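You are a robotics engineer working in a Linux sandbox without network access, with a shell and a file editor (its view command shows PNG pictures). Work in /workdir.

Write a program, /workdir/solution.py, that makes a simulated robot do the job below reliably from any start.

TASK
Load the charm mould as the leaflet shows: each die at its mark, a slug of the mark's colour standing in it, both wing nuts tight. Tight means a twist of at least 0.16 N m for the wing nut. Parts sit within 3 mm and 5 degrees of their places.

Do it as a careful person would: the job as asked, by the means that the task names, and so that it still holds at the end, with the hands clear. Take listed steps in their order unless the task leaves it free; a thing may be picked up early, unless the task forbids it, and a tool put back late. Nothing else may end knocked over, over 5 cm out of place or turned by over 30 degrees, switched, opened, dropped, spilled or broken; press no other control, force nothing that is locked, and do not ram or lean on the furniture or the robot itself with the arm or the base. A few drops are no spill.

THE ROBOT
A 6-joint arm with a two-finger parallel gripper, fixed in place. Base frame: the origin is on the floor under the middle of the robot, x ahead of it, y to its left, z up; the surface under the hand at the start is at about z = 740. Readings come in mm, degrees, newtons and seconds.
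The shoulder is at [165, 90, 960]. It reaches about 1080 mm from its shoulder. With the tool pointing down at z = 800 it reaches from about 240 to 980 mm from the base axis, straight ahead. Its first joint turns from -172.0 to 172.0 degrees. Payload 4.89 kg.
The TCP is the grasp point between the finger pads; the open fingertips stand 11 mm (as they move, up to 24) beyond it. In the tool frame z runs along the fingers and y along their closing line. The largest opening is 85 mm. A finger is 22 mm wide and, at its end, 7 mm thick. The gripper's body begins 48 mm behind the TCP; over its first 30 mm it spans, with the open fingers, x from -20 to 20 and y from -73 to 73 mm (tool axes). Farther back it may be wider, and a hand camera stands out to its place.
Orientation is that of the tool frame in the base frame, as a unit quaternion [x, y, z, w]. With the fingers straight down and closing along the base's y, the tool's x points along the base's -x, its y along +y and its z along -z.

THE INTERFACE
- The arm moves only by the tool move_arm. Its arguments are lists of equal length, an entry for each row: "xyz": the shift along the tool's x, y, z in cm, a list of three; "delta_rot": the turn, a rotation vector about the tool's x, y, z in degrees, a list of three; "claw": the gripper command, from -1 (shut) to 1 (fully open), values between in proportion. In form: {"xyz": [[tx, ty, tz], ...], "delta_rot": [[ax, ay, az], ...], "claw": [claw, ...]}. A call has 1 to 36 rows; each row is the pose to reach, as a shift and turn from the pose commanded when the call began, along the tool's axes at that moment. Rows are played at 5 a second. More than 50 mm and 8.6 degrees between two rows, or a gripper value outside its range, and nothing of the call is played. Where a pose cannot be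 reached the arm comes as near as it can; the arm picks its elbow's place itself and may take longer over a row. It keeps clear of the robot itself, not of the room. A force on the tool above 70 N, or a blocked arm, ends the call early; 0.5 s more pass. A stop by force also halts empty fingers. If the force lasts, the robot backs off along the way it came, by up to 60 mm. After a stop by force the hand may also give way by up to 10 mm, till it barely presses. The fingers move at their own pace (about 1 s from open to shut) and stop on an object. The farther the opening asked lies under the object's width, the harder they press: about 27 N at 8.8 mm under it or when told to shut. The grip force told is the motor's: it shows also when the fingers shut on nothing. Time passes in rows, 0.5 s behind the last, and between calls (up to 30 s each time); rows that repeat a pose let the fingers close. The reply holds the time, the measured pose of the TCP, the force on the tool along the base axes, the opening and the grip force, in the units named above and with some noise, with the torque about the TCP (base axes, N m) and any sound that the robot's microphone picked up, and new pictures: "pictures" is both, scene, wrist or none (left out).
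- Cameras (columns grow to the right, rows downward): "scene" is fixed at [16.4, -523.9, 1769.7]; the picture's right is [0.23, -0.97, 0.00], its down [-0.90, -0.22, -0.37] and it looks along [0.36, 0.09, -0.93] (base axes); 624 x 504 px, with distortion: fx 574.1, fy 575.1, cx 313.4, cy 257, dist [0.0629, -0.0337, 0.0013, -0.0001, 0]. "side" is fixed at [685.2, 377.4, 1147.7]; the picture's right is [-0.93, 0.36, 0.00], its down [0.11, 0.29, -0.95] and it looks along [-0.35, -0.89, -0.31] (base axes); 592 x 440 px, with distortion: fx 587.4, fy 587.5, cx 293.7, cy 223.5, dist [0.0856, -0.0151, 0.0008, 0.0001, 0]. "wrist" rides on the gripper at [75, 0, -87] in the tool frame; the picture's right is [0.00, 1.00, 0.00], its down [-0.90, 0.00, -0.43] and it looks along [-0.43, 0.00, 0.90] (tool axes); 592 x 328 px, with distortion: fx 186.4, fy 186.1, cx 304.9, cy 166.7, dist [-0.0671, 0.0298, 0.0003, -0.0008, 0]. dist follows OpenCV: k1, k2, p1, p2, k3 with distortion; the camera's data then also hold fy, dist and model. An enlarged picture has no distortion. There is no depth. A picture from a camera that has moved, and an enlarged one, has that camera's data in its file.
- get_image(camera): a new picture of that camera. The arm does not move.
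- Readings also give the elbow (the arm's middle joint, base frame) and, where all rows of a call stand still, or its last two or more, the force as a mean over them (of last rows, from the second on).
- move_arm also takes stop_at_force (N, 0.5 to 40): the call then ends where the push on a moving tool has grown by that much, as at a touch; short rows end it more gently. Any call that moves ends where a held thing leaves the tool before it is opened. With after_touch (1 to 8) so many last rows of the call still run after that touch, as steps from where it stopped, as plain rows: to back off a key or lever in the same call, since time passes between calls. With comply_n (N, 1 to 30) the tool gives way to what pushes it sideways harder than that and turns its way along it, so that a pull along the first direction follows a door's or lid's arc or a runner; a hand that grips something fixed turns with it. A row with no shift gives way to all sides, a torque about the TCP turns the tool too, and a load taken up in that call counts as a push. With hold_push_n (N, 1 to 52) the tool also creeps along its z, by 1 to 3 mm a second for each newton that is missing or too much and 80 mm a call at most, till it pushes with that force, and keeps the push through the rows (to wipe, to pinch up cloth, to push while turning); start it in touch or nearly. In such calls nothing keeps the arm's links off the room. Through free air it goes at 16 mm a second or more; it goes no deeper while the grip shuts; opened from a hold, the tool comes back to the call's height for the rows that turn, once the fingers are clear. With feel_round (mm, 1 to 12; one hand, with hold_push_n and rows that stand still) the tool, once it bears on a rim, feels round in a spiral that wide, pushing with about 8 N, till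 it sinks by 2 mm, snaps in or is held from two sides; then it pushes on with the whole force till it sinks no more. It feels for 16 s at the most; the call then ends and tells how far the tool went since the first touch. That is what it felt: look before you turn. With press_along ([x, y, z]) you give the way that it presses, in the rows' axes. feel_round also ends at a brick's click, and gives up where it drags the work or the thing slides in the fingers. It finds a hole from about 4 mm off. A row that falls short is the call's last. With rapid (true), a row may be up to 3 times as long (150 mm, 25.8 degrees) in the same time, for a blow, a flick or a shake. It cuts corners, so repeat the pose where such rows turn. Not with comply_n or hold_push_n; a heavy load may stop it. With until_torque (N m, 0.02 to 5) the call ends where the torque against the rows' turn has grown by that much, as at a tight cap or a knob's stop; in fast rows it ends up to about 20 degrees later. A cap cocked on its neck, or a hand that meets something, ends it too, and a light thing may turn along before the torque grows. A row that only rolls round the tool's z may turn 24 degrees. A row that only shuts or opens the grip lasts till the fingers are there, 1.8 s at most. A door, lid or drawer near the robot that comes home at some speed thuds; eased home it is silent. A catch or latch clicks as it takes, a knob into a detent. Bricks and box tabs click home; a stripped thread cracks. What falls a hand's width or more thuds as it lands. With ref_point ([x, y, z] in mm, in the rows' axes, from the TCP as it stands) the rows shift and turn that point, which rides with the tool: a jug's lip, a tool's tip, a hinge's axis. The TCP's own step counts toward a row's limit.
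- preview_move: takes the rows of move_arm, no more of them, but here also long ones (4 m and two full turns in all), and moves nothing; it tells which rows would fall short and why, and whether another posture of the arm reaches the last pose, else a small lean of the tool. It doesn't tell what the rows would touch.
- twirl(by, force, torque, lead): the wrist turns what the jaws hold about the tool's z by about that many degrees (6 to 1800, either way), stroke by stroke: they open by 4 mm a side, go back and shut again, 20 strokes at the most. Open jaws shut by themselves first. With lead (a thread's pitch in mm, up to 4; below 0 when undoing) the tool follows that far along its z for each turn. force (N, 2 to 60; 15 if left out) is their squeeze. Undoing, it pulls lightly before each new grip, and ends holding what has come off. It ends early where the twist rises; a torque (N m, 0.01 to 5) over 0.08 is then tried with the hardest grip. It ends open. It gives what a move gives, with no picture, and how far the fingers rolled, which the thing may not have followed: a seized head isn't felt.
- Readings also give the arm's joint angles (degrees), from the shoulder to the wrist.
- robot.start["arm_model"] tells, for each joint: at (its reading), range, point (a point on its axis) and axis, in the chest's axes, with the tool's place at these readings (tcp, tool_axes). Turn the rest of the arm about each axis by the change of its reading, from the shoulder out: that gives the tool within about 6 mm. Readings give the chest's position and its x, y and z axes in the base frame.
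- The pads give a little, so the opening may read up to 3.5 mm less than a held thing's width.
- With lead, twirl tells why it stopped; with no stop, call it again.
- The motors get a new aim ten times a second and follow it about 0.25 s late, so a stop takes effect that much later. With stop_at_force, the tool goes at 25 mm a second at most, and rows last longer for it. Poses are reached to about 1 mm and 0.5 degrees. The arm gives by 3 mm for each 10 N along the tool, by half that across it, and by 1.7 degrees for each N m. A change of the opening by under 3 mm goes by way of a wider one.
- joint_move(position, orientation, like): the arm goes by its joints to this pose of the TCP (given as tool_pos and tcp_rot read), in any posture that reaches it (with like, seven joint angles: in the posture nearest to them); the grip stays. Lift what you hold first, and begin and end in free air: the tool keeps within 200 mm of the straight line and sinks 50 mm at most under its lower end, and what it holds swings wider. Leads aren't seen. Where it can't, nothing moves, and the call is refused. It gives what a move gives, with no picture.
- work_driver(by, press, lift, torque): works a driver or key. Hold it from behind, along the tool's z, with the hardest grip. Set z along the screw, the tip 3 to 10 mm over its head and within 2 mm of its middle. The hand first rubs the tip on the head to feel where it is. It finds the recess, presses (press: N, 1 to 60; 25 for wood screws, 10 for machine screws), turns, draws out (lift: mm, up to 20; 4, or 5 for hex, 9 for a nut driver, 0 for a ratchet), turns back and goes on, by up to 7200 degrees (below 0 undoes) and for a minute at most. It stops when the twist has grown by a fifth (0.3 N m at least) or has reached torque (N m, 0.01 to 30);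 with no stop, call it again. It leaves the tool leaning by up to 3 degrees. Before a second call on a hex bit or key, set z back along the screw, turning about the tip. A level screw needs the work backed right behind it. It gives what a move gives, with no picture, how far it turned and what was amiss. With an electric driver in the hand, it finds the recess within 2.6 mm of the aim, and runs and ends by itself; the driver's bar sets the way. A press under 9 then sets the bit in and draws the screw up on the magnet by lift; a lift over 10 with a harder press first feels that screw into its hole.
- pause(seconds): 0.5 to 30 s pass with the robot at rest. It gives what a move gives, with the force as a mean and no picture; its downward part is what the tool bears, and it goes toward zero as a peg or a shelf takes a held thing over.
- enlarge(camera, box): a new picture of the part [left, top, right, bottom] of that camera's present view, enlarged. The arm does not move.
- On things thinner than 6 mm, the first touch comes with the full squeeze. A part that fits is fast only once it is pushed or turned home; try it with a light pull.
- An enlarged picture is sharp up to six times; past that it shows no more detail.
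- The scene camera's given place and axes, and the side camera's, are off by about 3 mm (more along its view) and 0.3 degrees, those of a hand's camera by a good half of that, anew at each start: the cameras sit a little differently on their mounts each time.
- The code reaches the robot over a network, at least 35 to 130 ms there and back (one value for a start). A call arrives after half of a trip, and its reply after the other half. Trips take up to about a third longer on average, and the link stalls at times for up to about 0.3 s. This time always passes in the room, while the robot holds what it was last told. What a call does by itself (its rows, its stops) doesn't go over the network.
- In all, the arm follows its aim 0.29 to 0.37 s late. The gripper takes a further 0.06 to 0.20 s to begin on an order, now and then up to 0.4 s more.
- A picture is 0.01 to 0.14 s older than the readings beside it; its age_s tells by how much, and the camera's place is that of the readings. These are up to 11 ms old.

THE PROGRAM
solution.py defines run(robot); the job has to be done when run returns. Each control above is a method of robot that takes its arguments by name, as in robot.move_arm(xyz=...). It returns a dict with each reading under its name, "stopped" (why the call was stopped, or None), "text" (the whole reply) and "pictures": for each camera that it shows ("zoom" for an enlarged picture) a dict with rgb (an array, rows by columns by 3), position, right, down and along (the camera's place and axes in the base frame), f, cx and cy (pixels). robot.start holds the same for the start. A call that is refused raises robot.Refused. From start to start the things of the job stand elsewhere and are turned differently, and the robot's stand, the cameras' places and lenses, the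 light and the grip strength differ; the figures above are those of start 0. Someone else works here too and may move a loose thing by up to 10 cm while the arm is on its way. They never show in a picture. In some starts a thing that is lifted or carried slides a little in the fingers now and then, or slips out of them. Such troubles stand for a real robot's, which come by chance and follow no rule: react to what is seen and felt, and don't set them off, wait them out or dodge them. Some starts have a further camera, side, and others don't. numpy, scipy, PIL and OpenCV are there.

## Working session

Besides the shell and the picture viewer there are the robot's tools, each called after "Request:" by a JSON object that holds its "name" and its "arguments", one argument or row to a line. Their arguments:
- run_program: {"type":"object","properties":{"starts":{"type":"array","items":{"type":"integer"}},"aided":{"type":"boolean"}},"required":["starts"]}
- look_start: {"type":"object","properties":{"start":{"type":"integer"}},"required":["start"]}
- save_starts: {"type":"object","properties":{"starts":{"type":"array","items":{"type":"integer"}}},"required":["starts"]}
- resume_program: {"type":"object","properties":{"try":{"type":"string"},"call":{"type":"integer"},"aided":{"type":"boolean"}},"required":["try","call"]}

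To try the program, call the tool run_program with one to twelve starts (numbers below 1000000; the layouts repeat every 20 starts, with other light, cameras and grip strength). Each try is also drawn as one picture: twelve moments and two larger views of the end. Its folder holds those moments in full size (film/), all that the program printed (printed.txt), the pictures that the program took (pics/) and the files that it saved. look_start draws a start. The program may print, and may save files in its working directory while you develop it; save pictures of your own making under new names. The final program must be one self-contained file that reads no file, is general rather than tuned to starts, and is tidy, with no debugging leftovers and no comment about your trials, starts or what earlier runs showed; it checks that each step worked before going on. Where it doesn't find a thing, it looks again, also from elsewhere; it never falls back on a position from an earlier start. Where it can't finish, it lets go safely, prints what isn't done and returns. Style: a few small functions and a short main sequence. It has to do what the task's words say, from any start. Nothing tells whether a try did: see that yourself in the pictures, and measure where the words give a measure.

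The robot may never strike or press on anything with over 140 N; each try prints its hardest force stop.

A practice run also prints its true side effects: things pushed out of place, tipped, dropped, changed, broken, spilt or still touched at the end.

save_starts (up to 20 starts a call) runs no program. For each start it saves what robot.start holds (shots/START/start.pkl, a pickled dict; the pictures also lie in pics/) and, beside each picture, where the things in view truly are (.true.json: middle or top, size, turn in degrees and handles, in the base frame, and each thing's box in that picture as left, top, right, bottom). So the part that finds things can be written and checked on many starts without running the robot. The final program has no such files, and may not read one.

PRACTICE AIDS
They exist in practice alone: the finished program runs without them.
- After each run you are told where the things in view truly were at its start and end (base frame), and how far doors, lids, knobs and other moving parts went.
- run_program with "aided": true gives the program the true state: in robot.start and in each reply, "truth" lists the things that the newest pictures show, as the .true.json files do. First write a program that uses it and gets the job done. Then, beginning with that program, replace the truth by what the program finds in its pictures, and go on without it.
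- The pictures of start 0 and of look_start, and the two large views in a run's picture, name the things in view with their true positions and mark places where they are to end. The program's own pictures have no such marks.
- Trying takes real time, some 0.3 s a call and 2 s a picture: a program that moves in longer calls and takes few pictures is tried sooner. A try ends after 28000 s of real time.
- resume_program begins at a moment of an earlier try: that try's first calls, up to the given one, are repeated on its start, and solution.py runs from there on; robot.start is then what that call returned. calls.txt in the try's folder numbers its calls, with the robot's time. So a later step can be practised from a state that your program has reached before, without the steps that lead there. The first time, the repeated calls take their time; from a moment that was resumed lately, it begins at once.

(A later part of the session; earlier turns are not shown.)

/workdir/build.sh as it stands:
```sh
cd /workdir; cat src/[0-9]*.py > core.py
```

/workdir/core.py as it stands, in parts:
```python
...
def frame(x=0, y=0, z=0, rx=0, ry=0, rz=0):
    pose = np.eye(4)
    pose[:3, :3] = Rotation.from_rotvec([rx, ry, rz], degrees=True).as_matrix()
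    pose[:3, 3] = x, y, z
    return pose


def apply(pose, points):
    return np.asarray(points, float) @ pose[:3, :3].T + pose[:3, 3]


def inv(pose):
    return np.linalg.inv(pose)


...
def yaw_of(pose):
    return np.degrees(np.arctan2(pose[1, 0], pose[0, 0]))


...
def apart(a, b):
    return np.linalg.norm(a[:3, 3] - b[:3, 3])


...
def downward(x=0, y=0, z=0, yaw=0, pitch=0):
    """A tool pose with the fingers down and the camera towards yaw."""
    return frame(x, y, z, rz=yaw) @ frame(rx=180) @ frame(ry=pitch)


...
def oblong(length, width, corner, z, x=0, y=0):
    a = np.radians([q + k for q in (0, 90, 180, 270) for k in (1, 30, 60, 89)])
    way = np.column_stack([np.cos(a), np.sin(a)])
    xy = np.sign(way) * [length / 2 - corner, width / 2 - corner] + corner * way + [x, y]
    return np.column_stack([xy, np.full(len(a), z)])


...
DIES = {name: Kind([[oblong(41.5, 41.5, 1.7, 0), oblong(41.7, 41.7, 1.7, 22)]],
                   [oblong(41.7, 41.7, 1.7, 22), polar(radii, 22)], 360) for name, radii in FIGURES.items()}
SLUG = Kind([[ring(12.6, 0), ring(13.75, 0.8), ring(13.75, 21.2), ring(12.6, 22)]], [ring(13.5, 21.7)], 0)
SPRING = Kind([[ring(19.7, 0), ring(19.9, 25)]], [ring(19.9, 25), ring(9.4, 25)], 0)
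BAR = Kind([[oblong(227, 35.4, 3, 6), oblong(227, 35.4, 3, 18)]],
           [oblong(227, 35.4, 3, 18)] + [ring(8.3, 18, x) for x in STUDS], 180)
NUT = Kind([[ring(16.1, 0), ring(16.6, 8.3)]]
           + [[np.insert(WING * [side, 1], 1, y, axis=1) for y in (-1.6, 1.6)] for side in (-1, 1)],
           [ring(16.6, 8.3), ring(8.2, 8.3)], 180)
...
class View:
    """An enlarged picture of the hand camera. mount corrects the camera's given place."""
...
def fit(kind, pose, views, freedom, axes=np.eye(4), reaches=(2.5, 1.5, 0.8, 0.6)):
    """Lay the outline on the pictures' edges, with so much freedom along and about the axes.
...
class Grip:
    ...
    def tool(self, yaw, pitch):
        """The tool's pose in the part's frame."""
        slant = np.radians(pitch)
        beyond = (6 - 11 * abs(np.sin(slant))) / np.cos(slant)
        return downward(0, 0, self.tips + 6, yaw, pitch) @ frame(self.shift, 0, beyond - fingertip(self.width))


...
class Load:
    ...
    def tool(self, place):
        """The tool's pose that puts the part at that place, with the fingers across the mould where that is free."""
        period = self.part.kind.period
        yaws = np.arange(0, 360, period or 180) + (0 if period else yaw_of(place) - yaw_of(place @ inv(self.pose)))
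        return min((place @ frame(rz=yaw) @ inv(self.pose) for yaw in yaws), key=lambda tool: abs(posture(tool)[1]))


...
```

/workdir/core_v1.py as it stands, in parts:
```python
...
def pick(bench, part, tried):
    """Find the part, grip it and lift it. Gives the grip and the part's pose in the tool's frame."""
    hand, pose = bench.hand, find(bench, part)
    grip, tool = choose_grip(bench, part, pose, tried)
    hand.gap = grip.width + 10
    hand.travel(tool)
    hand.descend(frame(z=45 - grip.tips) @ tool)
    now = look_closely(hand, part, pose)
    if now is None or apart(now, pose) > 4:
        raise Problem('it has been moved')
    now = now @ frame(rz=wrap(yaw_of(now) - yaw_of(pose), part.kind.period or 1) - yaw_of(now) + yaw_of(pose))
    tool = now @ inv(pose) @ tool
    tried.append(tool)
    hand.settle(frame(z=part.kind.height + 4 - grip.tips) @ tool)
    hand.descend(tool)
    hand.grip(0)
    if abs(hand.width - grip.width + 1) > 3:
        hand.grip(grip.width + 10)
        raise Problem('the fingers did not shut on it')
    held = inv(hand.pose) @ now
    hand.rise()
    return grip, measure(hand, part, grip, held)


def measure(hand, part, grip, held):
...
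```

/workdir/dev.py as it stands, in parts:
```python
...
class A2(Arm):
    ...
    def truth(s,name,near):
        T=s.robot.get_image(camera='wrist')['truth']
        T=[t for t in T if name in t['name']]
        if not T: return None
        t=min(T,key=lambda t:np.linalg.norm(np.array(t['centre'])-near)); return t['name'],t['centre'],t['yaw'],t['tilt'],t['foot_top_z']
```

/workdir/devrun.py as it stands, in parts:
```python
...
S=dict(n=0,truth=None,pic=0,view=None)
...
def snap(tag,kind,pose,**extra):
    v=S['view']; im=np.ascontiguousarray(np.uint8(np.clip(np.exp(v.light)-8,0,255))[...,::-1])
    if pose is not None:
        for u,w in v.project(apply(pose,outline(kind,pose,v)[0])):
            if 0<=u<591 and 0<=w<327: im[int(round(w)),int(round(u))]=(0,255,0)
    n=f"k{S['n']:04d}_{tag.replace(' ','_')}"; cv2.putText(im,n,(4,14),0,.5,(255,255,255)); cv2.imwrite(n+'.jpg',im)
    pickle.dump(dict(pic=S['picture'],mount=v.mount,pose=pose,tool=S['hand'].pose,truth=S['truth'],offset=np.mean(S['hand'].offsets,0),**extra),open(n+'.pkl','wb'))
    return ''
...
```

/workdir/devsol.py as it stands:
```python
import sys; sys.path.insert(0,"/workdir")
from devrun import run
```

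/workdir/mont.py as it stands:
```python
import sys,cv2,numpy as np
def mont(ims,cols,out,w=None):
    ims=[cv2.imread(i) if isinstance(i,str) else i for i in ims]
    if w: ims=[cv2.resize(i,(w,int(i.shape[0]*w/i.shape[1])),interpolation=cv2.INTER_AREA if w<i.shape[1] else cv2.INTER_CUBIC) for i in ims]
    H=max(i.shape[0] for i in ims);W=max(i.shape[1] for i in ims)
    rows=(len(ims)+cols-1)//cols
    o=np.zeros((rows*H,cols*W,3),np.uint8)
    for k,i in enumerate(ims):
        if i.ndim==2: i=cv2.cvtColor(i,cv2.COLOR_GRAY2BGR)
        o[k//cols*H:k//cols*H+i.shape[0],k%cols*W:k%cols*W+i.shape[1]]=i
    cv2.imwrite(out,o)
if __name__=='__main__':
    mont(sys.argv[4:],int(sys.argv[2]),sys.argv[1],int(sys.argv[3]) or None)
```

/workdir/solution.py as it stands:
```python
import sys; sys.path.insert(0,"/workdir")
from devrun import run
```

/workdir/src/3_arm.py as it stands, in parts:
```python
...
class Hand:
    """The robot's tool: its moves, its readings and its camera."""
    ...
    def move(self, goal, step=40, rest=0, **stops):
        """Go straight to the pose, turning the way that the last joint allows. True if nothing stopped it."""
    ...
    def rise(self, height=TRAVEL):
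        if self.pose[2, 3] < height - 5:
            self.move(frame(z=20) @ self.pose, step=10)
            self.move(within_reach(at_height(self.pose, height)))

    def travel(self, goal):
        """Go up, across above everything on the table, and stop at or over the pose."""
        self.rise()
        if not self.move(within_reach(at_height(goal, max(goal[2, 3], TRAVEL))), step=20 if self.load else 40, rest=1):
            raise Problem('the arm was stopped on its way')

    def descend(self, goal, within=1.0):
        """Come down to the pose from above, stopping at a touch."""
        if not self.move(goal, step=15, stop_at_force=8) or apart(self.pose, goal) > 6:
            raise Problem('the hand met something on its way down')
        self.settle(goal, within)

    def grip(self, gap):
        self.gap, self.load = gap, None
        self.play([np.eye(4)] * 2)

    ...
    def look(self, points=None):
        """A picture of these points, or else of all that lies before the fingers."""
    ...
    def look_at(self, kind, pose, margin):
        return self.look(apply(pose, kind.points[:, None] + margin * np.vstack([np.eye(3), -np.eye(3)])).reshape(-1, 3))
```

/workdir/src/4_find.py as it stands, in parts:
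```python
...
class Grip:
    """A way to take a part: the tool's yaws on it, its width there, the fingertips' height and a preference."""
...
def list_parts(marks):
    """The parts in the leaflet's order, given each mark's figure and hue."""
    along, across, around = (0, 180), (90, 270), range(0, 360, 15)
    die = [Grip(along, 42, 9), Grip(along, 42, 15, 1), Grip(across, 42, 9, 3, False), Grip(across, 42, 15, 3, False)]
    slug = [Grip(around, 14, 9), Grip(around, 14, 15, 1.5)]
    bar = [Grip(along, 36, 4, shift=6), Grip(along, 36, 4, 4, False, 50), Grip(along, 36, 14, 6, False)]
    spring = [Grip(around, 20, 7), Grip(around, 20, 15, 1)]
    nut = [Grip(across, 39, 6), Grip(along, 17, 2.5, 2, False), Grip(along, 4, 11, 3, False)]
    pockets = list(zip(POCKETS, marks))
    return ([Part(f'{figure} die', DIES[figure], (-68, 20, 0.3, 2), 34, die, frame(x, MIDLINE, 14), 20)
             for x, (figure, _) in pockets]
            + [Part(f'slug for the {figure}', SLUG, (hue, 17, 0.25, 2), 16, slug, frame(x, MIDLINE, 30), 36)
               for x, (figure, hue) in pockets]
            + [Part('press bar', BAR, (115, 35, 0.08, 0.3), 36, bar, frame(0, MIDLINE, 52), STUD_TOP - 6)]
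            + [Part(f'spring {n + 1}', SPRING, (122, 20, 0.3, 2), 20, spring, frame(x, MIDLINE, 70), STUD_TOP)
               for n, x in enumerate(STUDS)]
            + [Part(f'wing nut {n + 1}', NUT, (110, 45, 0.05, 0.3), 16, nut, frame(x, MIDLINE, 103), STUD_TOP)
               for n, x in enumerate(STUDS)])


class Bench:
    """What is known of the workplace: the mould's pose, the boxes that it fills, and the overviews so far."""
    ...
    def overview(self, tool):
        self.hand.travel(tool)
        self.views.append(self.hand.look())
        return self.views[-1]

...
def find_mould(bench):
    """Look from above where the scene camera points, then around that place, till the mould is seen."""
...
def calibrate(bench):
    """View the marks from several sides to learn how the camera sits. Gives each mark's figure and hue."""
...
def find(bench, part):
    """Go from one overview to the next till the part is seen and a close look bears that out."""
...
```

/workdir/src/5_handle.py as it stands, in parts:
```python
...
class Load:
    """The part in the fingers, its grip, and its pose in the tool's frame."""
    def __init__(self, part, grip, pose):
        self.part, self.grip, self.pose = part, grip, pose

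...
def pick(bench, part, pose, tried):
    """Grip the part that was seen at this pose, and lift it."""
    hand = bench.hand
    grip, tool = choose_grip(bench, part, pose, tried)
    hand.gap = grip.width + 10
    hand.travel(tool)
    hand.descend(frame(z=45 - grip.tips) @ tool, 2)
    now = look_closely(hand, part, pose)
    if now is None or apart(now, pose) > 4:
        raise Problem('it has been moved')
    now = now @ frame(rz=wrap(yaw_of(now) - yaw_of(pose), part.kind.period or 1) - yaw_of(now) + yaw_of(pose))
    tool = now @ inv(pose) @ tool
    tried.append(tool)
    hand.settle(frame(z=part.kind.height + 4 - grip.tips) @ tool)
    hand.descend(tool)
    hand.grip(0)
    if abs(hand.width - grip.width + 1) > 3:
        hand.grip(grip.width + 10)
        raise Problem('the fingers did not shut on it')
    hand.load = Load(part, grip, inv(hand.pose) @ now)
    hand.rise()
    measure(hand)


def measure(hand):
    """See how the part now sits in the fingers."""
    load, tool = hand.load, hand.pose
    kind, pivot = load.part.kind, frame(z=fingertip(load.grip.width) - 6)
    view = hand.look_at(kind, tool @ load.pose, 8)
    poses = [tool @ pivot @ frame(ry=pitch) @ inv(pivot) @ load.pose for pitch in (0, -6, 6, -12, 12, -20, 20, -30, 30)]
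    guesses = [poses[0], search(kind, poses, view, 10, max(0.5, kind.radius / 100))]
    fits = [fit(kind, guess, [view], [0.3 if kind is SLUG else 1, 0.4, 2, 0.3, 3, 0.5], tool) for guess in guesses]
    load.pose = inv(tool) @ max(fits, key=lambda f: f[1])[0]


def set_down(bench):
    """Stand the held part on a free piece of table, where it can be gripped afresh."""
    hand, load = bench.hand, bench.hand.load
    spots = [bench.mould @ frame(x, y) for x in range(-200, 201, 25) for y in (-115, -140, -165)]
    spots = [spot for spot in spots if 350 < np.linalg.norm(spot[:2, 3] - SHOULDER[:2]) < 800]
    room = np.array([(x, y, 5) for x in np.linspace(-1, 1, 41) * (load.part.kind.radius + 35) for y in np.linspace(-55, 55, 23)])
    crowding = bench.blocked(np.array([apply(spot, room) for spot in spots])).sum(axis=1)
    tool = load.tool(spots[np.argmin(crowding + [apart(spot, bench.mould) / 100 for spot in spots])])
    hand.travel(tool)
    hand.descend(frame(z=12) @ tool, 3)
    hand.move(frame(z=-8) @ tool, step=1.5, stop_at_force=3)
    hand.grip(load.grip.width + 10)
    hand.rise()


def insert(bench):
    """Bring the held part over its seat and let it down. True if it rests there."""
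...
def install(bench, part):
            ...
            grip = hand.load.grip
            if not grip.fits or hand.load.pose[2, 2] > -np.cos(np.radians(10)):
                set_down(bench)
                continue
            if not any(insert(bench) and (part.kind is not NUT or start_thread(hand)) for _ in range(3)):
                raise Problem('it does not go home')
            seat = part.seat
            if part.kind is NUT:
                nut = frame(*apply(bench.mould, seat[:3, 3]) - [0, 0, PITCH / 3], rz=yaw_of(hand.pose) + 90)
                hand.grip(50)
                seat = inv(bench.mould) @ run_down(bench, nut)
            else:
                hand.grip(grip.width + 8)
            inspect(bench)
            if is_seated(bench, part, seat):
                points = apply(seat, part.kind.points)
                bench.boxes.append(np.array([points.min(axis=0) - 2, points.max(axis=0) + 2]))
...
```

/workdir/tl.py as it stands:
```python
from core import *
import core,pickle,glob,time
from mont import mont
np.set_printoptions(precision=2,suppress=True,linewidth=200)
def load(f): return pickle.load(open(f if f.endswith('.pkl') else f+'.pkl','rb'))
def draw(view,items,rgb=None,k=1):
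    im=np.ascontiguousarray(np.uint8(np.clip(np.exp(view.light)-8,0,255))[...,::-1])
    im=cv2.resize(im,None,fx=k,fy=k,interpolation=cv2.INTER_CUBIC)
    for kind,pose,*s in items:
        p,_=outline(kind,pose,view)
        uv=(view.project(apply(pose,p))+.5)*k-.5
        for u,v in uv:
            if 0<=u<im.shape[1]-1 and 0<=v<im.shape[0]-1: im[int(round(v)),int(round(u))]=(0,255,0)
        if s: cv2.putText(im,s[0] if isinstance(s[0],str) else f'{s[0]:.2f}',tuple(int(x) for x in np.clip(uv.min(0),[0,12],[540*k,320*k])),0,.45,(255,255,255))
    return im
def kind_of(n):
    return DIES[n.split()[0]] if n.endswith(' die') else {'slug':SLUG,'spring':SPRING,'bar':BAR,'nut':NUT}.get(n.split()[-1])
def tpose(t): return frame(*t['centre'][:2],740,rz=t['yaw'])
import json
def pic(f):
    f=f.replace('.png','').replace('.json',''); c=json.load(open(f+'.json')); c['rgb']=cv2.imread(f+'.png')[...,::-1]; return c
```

View /workdir/v/a.png

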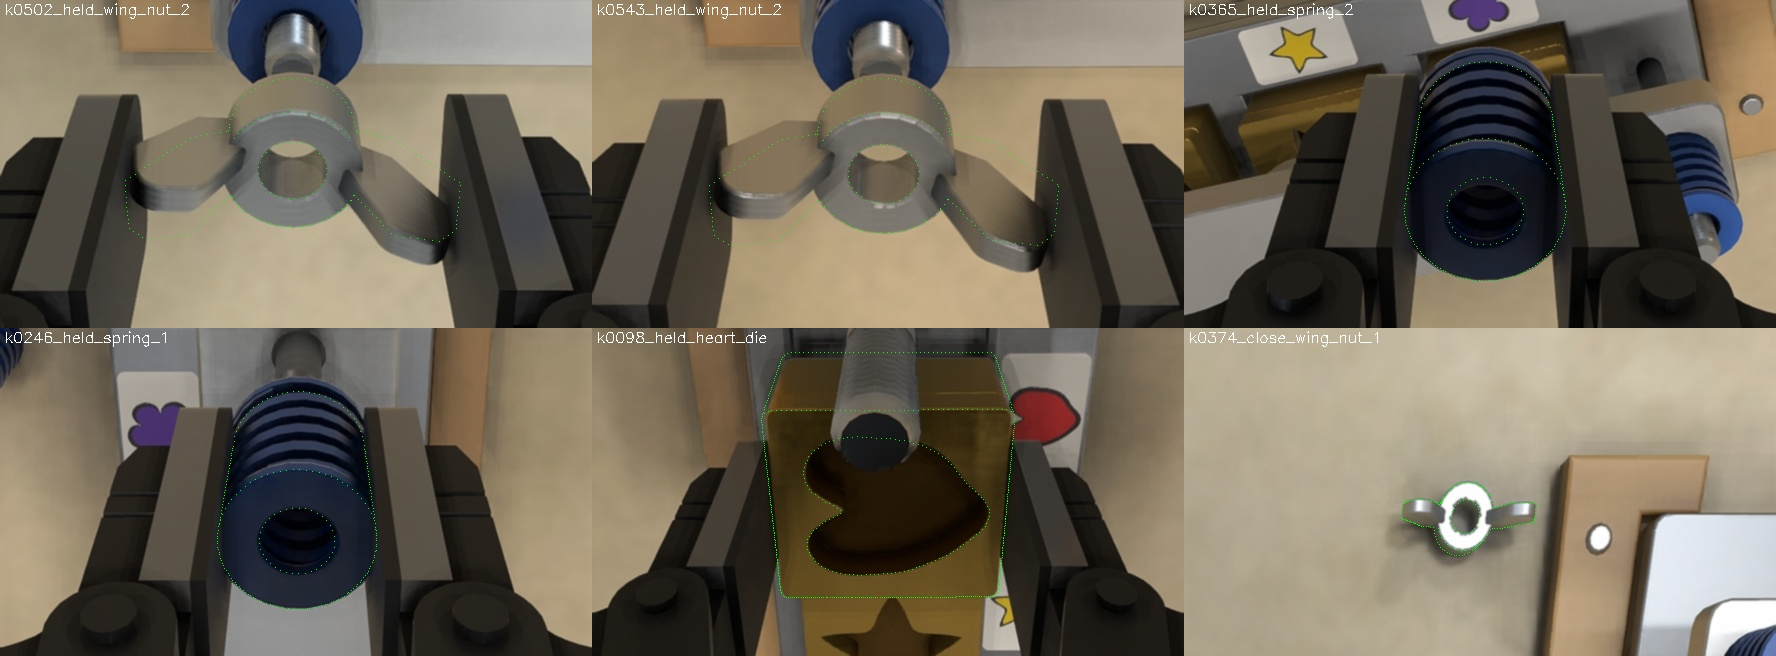

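```bash
cd /workdir && cat > t21.py <<'E'
from tl import *
import sys,re,collections
def kind_for(f):
    for n in DIES:
        if n+'_die' in f: return DIES[n],'die'
    for n,k in dict(slug=SLUG,spring=SPRING,bar=BAR,nut=NUT).items():
        if n in f.split('/')[-1]: return k,n
cases=[]
for d in sorted(glob.glob('runs/01[45]_start*')):
    first=None;n=0
    for f in sorted(glob.glob(d+'/k*.pkl')):
        if '_held_' not in f: first=None; continue
        D=load(f)
        if first is None: first=D['held']; n=0
        n+=1
        if n>2: continue
        k,name=kind_for(f)
        c=apply(D['tool']@first,[0,0,k.height/2])-D['offset']; t=min(D['truth'],key=lambda t:np.linalg.norm(c-t['centre']))
        cases.append((f,D,k,name,first,np.array(t['centre'])+D['offset']))
def A(k,exp,view,tool):
    axes=frame(rz=yaw_of(tool))
    fr=[1 if k is BAR else .25,.25,1,0,0,.3*(k.period>0)]
    return max((fit(k,frame(z=-dz)@exp,[view],fr,axes,reaches=(1.2,.8,.6)) for dz in range(-2,9,2)),key=lambda f:f[1])
res=collections.defaultdict(list)
for f,D,k,name,first,truth in cases:
    view=View(D['pic'],D['mount']); tool=D['tool']; exp=tool@first; R=frame(rz=yaw_of(tool))[:3,:3]
    p,s=A(k,exp,view,tool); c=[0,0,k.height/2]
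    e=(apply(p,c)-truth)@R; e0=(apply(exp,c)-truth)@R
    res[name].append(np.r_[e0,e,s])
    if abs(e0[2])>1.5 or np.abs(e).max()>1.5: print(f[9:50],e0,e,round(s,2))
for n,r in res.items():
    r=np.array(r); print(n,len(r),'mean',r.mean(0),'sd',r.std(0),'min',r[:,6].min().round(2))
E
python3 t21.py
```

```text
start25/k0132_held_heart_die.pkl [-0.79  0.43  2.62] [-0.46 -0.22 -0.24] 0.9
start4/k0099_held_star_die.pkl [0.37 0.31 4.83] [ 0.2  -0.71 -0.02] 0.88
start4/k0383_held_wing_nut_1.pkl [-0.8  -0.25 -4.18] [-0.8  -0.01 -0.94] 0.74
start40/k0415_held_wing_nut_1.pkl [0.02 0.19 0.2 ] [0.17 0.2  1.57] 0.82
start41/k0098_held_heart_die.pkl [ 0.   -0.11  4.84] [ 0.06 -0.04  0.79] 0.84
start41/k0530_held_wing_nut_1.pkl [-0.93 -0.23 -2.52] [-0.84 -0.12  0.75] 0.79
start41/k0533_held_wing_nut_1.pkl [-1.01 -0.32 -2.61] [-0.91  0.01  0.06] 0.78
start41/k0651_held_wing_nut_2.pkl [-0.39 -0.34 -3.32] [-0.39  0.01  0.32] 0.8
start48/k0237_held_press_bar.pkl [ 0.24 -0.03  0.19] [ 0.65 -0.13 -1.75] 0.53
start56/k0076_held_star_die.pkl [0.94 0.17 3.43] [ 0.75  0.17 -0.53] 0.91
start56/k0243_held_press_bar.pkl [ 0.01 -0.45  0.49] [ 0.51 -0.34 -2.67] 0.52
start56/k0246_held_press_bar.pkl [-0.17 -0.66  0.09] [ 0.61 -0.66 -1.7 ] 0.49
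start59/k0217_held_slug_for_the_star.pkl [-0.2  -0.48  0.16] [-0.26 -0.37 -2.33] 0.77
die 50 mean [ 0.16  0.15  0.29  0.    0.1  -0.14  0.9 ] sd [0.56 0.44 1.15 0.46 0.31 0.41 0.02] min 0.84
slug 49 mean [ 0.29 -0.07 -0.08  0.28 -0.02 -0.08  0.79] sd [0.47 0.52 0.31 0.47 0.38 0.57 0.04] min 0.7
bar 16 mean [ 0.02 -0.14 -0.04  0.3  -0.11 -0.6   0.54] sd [0.31 0.45 0.38 0.51 0.37 0.98 0.04] min 0.49
spring 37 mean [ 0.03  0.19 -0.   -0.09  0.09 -0.13  0.79] sd [0.48 0.46 0.33 0.46 0.28 0.43 0.05] min 0.69
nut 37 mean [-0.34  0.01 -0.79 -0.23  0.06  0.23  0.73] sd [0.48 0.56 0.91 0.5  0.34 0.44 0.09] min 0.42
```

```bash
cd /workdir && python3 - <<'E'
def sub(f,a,b):
    s=open(f).read(); assert s.count(a)==1,(f,a,s.count(a)); open(f,'w').write(s.replace(a,b))
A='src/3_arm.py'; H='src/5_handle.py'; F='src/4_find.py'
s=open(H).read(); i=s.index('def measure'); j=s.index('def set_down')
s=s[:i]+'''def measure(hand):
    """See how far the part has slid down in the fingers."""
    load, kind = hand.load, hand.load.part.kind
    pose, freedom = hand.pose @ load.gripped, [0.25, 0.25, 1, 0, 0, 0.3 * bool(kind.period)]
    view = hand.look_at(kind, pose, 12)
    fits = [fit(kind, frame(z=-slide) @ pose, [view], freedom, reaches=(1.2, 0.8, 0.6)) for slide in range(-2, 9, 2)]
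    load.pose = inv(hand.pose) @ max(fits, key=lambda f: f[1] + 0.05 * (apart(f[0], pose) < 1.2))[0]


'''+s[j:]
open(H,'w').write(s)
sub(H,"self.part, self.grip, self.pose = part, grip, pose","self.part, self.grip, self.gripped, self.pose = part, grip, pose, pose")
sub(H,'''    hand.load = Load(part, grip, inv(hand.pose) @ now)
    hand.rise()
    measure(hand)
''','''    held = inv(hand.pose) @ now
    held[1, 3] -= apply(held, [0, 0, part.kind.height / 2])[1]
    hand.load = Load(part, grip, held)
    hand.rise()
''')
sub(H,"rz=yaw_of(hand.pose) + 90)","rz=yaw_of(hand.pose))")
sub(F,"nut = [Grip(across, 39, 6), Grip(along, 17, 2.5, 2, False), Grip(along, 4, 11, 3, False)]","nut = [Grip(along, 4, 10.7), Grip(across, 39, 6, 4, False)]")
sub(A,"if not self.move(goal, step=15, stop_at_force=8) or apart(self.pose, goal) > 6:","free = self.move(goal, step=15, stop_at_force=8)\n        if apart(self.pose, goal) > (6 if free else 2.5):")
E
sh build.sh
cat > exp_drop.py <<'E'
import sys; sys.path.insert(0,"/workdir")
import devrun, core
from devrun import *
def main(robot):
    bench=core.Bench(core.Hand(robot)); hand=bench.hand
    bench.mould=core.find_mould(bench); parts=core.list_parts(core.calibrate(bench))
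    for x, y in bench.stations[::-1][:3]: bench.overview(bench.mould @ downward(x, y, 290, -90))
    todo=[parts[i] for i in (0,3,7,9,1,4,7,9,2,5)]
    for n,part in enumerate(todo):
        try:
            core.pick(bench,part,core.find(bench,part),[])
            core.measure(hand)
            onm=n>=4
            spot=bench.mould@(frame([-40,30,60,-60,10,-20][n-4],0) if onm else frame(-150+n*100,-150))
            hand.travel(frame(*apply(spot,[0,-75,0]),rz=yaw_of(hand.pose))@frame(rx=180))
            d=inv(hand.pose)[:3,:3]@bench.mould[:3,1]
            w=hand.load.grip.width; hand.load=None
            hand.reply=robot.move_arm(xyz=[(d*2*k).tolist() for k in range(1,8)],delta_rot=[[0,0,0]]*7,claw=[-1,-1]+[1]*5); hand.gap=85
            hand.look(); c=apply(spot,[0,0,0])
            nm=part.name.split()[-1] if part.kind in DIES.values() else {core.SLUG:'slug',core.SPRING:'spring',core.NUT:'nut'}[part.kind]
            hand.travel(spot@downward(0,0,200,-90)); hand.look()
            t=min([t for t in S['truth'] if nm in t['name']],key=lambda t:np.linalg.norm(t['centre'][:2]-c[:2]))
            print(part.name,'aim',apply(inv(bench.mould),c).round(),'at',apply(inv(bench.mould),t['centre']).round(),'tilt',t['tilt'],t['foot_top_z'],flush=True)
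        except Problem as p: print(part.name,p)
    for x,y in [(0,0),(0,-150)]:
        hand.travel(bench.mould@downward(x,y,230,-90)); hand.look(apply(bench.mould,oblong(400,150,1,10,x,y))); snap('end',None,None)
def run(robot): devrun.run(robot,main)
E
cp exp_drop.py solution.py
```

```text
(no output)
```

Request:
{"name": "run_program", "arguments": {
  "starts": [57,48],
  "aided": true
}}

```text
start 57: the program ran to its end; ended at 354 s after 228 calls; force stops 0; side effects: md flower was dropped, not set down; md star was dropped, not set down; md heart was dropped, not set down; picture: runs/016_start57/film.png
truly, at the start (base frame, mm): flower die middle [583.0, 162.0, 751.0], turned 166.0 degrees; plastic slug middle [660.0, -253.0, 751.0], turned 13.0 degrees; star die middle [513.0, 199.0, 751.0], turned 34.0 degrees; plastic slug middle [615.0, -179.0, 751.0], turned 123.0 degrees; heart die middle [648.0, 284.0, 751.0], turned -32.0 degrees; plastic slug middle [517.0, -197.0, 751.0], turned -150.0 degrees; press bar middle [762.0, 46.0, 749.0], turned 94.0 degrees; die spring middle [574.0, -181.0, 752.0], turned 172.0 degrees; die spring middle [497.0, 22.0, 752.0], turned 6.0 degrees; wing nut middle [704.0, -186.0, 750.0], turned -17.0 degrees; wing nut middle [739.0, -294.0, 750.0], turned 107.0 degrees; mould base middle [603.0, -5.0, 792.0], turned -90.0 degrees
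truly, at the end (base frame, mm): flower die middle [424.0, 138.0, 751.0], turned 167.0 degrees; plastic slug middle [345.0, 105.0, 751.0], turned -169.0 degrees; star die middle [572.0, 31.0, 771.0], turned 35.0 degrees; plastic slug middle [576.0, -38.0, 771.0], turned 110.0 degrees; heart die middle [451.0, 30.0, 751.0], turned -29.0 degrees; plastic slug middle [620.0, 1.0, 761.0], turned -178.0 degrees; press bar middle [762.0, 46.0, 749.0], turned 94.0 degrees; die spring middle [574.0, -181.0, 752.0], turned 172.0 degrees; die spring middle [583.0, -66.0, 772.0], turned 32.0 degrees; wing nut middle [585.0, 70.0, 765.0], turned -64.0 degrees; wing nut middle [739.0, -294.0, 750.0], turned 107.0 degrees; mould base middle [603.0, -5.0, 792.0], turned -90.0 degrees; flower centre middle [580.0, 350.0, 746.0], turned -90.0 degrees
flower die aim [-150. -150.    0.] at [-144. -179.   11.] tilt 0 [740.0, 762.0]
slug for the flower aim [ -50. -150.    0.] at [ -51. -138.   11.] tilt 0 [740.0, 762.0]
spring 1 aim [  50. -150.    0.] at [  50. -163.   12.] tilt 0 [740.0, 765.0]
wing nut 1 aim [ 150. -150.    0.] at [ 153. -169.   10.] tilt 0 [740.0, 760.0]
star die aim [-40.   0.   0.] at [-37. -31.  31.] tilt 0 [760.0, 782.0]
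slug for the star aim [30.  0.  0.] at [ 32. -25.  31.] tilt 0 [760.0, 782.0]
spring 1 aim [60.  0.  0.] at [ 60. -20.  32.] tilt 0 [760.0, 785.0]
wing nut 1 aim [-60.   0.   0.] at [-76. -18.  25.] tilt 133 [749.0, 782.0]
heart die aim [10.  0.  0.] at [ 60. -20.  32.] tilt 0 [760.0, 785.0]
slug for the heart aim [-20.   0.   0.] at [-7. 17. 21.] tilt 90 [751.0, 771.0]

start 48: the program ran to its end; ended at 369 s after 251 calls; force stops 0; side effects: md star was dropped, not set down; md flower was dropped, not set down; md heart was dropped, not set down; picture: runs/016_start48/film.png
truly, at the start (base frame, mm): flower die middle [740.0, -399.0, 751.0], turned -171.0 degrees; plastic slug middle [177.0, -583.0, 751.0], turned -105.0 degrees; star die middle [565.0, -270.0, 751.0], turned -29.0 degrees; plastic slug middle [338.0, -529.0, 751.0], turned -118.0 degrees; heart die middle [663.0, -303.0, 751.0], turned -120.0 degrees; plastic slug middle [341.0, -600.0, 751.0], turned -83.0 degrees; press bar middle [581.0, -554.0, 749.0], turned 39.0 degrees; die spring middle [473.0, -323.0, 752.0], turned 47.0 degrees; die spring middle [403.0, -638.0, 752.0], turned 72.0 degrees; wing nut middle [304.0, -713.0, 750.0], turned -128.0 degrees; wing nut middle [239.0, -773.0, 750.0], turned -34.0 degrees; mould base middle [494.0, -430.0, 792.0], turned -135.0 degrees; flower centre middle [728.0, -163.0, 746.0], turned -135.0 degrees; ladybird middle [778.0, -212.0, 746.0], turned -105.0 degrees
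truly, at the end (base frame, mm): flower die middle [421.0, -255.0, 751.0], turned -124.0 degrees; plastic slug middle [309.0, -433.0, 747.0], turned -33.0 degrees; star die middle [515.0, -376.0, 771.0], turned -42.0 degrees; plastic slug middle [449.0, -446.0, 771.0], turned -129.0 degrees; heart die middle [467.0, -420.0, 781.0], turned -123.0 degrees; plastic slug middle [488.0, -398.0, 771.0], turned -66.0 degrees; press bar middle [581.0, -554.0, 749.0], turned 39.0 degrees; die spring middle [334.0, -338.0, 752.0], turned 88.0 degrees; die spring middle [435.0, -462.0, 772.0], turned 94.0 degrees; wing nut middle [268.0, -416.0, 750.0], turned -129.0 degrees; wing nut middle [528.0, -375.0, 792.0], turned -42.0 degrees; mould base middle [494.0, -430.0, 792.0], turned -135.0 degrees; flower centre middle [728.0, -163.0, 746.0], turned -135.0 degrees
flower die aim [-150. -150.    0.] at [ -73. -175.   11.] tilt 0 [740.0, 762.0]
slug for the flower aim [ -50. -150.    0.] at [ 132. -129.    7.] tilt 90 [737.0, 757.0]
spring 1 aim [  50. -150.    0.] at [  47. -178.   12.] tilt 0 [740.0, 765.0]
wing nut 1 aim [ 150. -150.    0.] at [ 149. -170.   10.] tilt 0 [740.0, 760.0]
star die aim [-40.  -0.   0.] at [-40. -23.  31.] tilt 0 [760.0, 782.0]
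slug for the star aim [30.  0.  0.] at [ 33. -24.  31.] tilt 0 [760.0, 782.0]
spring 1 aim [60. -0.  0.] at [ 63. -19.  32.] tilt 0 [760.0, 785.0]
wing nut 1 aim [-60.  -0.   0.] at [-58. -16.  52.] tilt 0 [782.0, 802.0]
heart die aim [10. -0.  0.] at [ 12. -26.  41.] tilt 90 [760.0, 802.0]
slug for the heart aim [-20.  -0.   0.] at [-19. -27.  31.] tilt 0 [760.0, 782.0]
```

```bash
cd /workdir && cp devsol.py solution.py; python3 mont.py v/a.png 3 592 runs/016_start57/k*end.jpg runs/016_start48/k*end.jpg $(ls runs/016_start57/k*held_wing*.jpg); grep 'measure wing\|PROBLEM' runs/016*/log.txt | cut -c1-200
```

```text
runs/016_start48/log.txt:[117] measure wing nut 1 change [ 0.1  0.1 -0.  -0. ] [0.32, 0.35] truth wing nut d=[-0.44  0.3  -0.48] yaw -0.1 tilt 0 est 0.0 TRUE_IN [ 0.4  0.6 24.2]
runs/016_start48/log.txt:[199] measure wing nut 1 change [ 0.1 -0.1  0.3 -0. ] [0.33, 0.39] truth wing nut d=[ 0.38  0.14 -0.5 ] yaw -0.2 tilt 0 est 0.0 TRUE_IN [ 0.7 -0.5 24.6]
runs/016_start57/log.txt:[106] measure wing nut 1 change [-0.  -0.2  1.9  0. ] [0.35, 0.41] truth wing nut d=[-0.27 -0.17 -2.27] yaw -0.3 tilt 0 est 0.0 TRUE_IN [-0.6  0.1 24.4]
runs/016_start57/log.txt:[182] measure wing nut 1 change [ 0.  -0.1  0.  -0. ] [0.34, 0.44] truth wing nut d=[-0.22 -0.03 -0.58] yaw 0.2 tilt 1 est 0.0 TRUE_IN [-0.5 -0.  25. ]
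```

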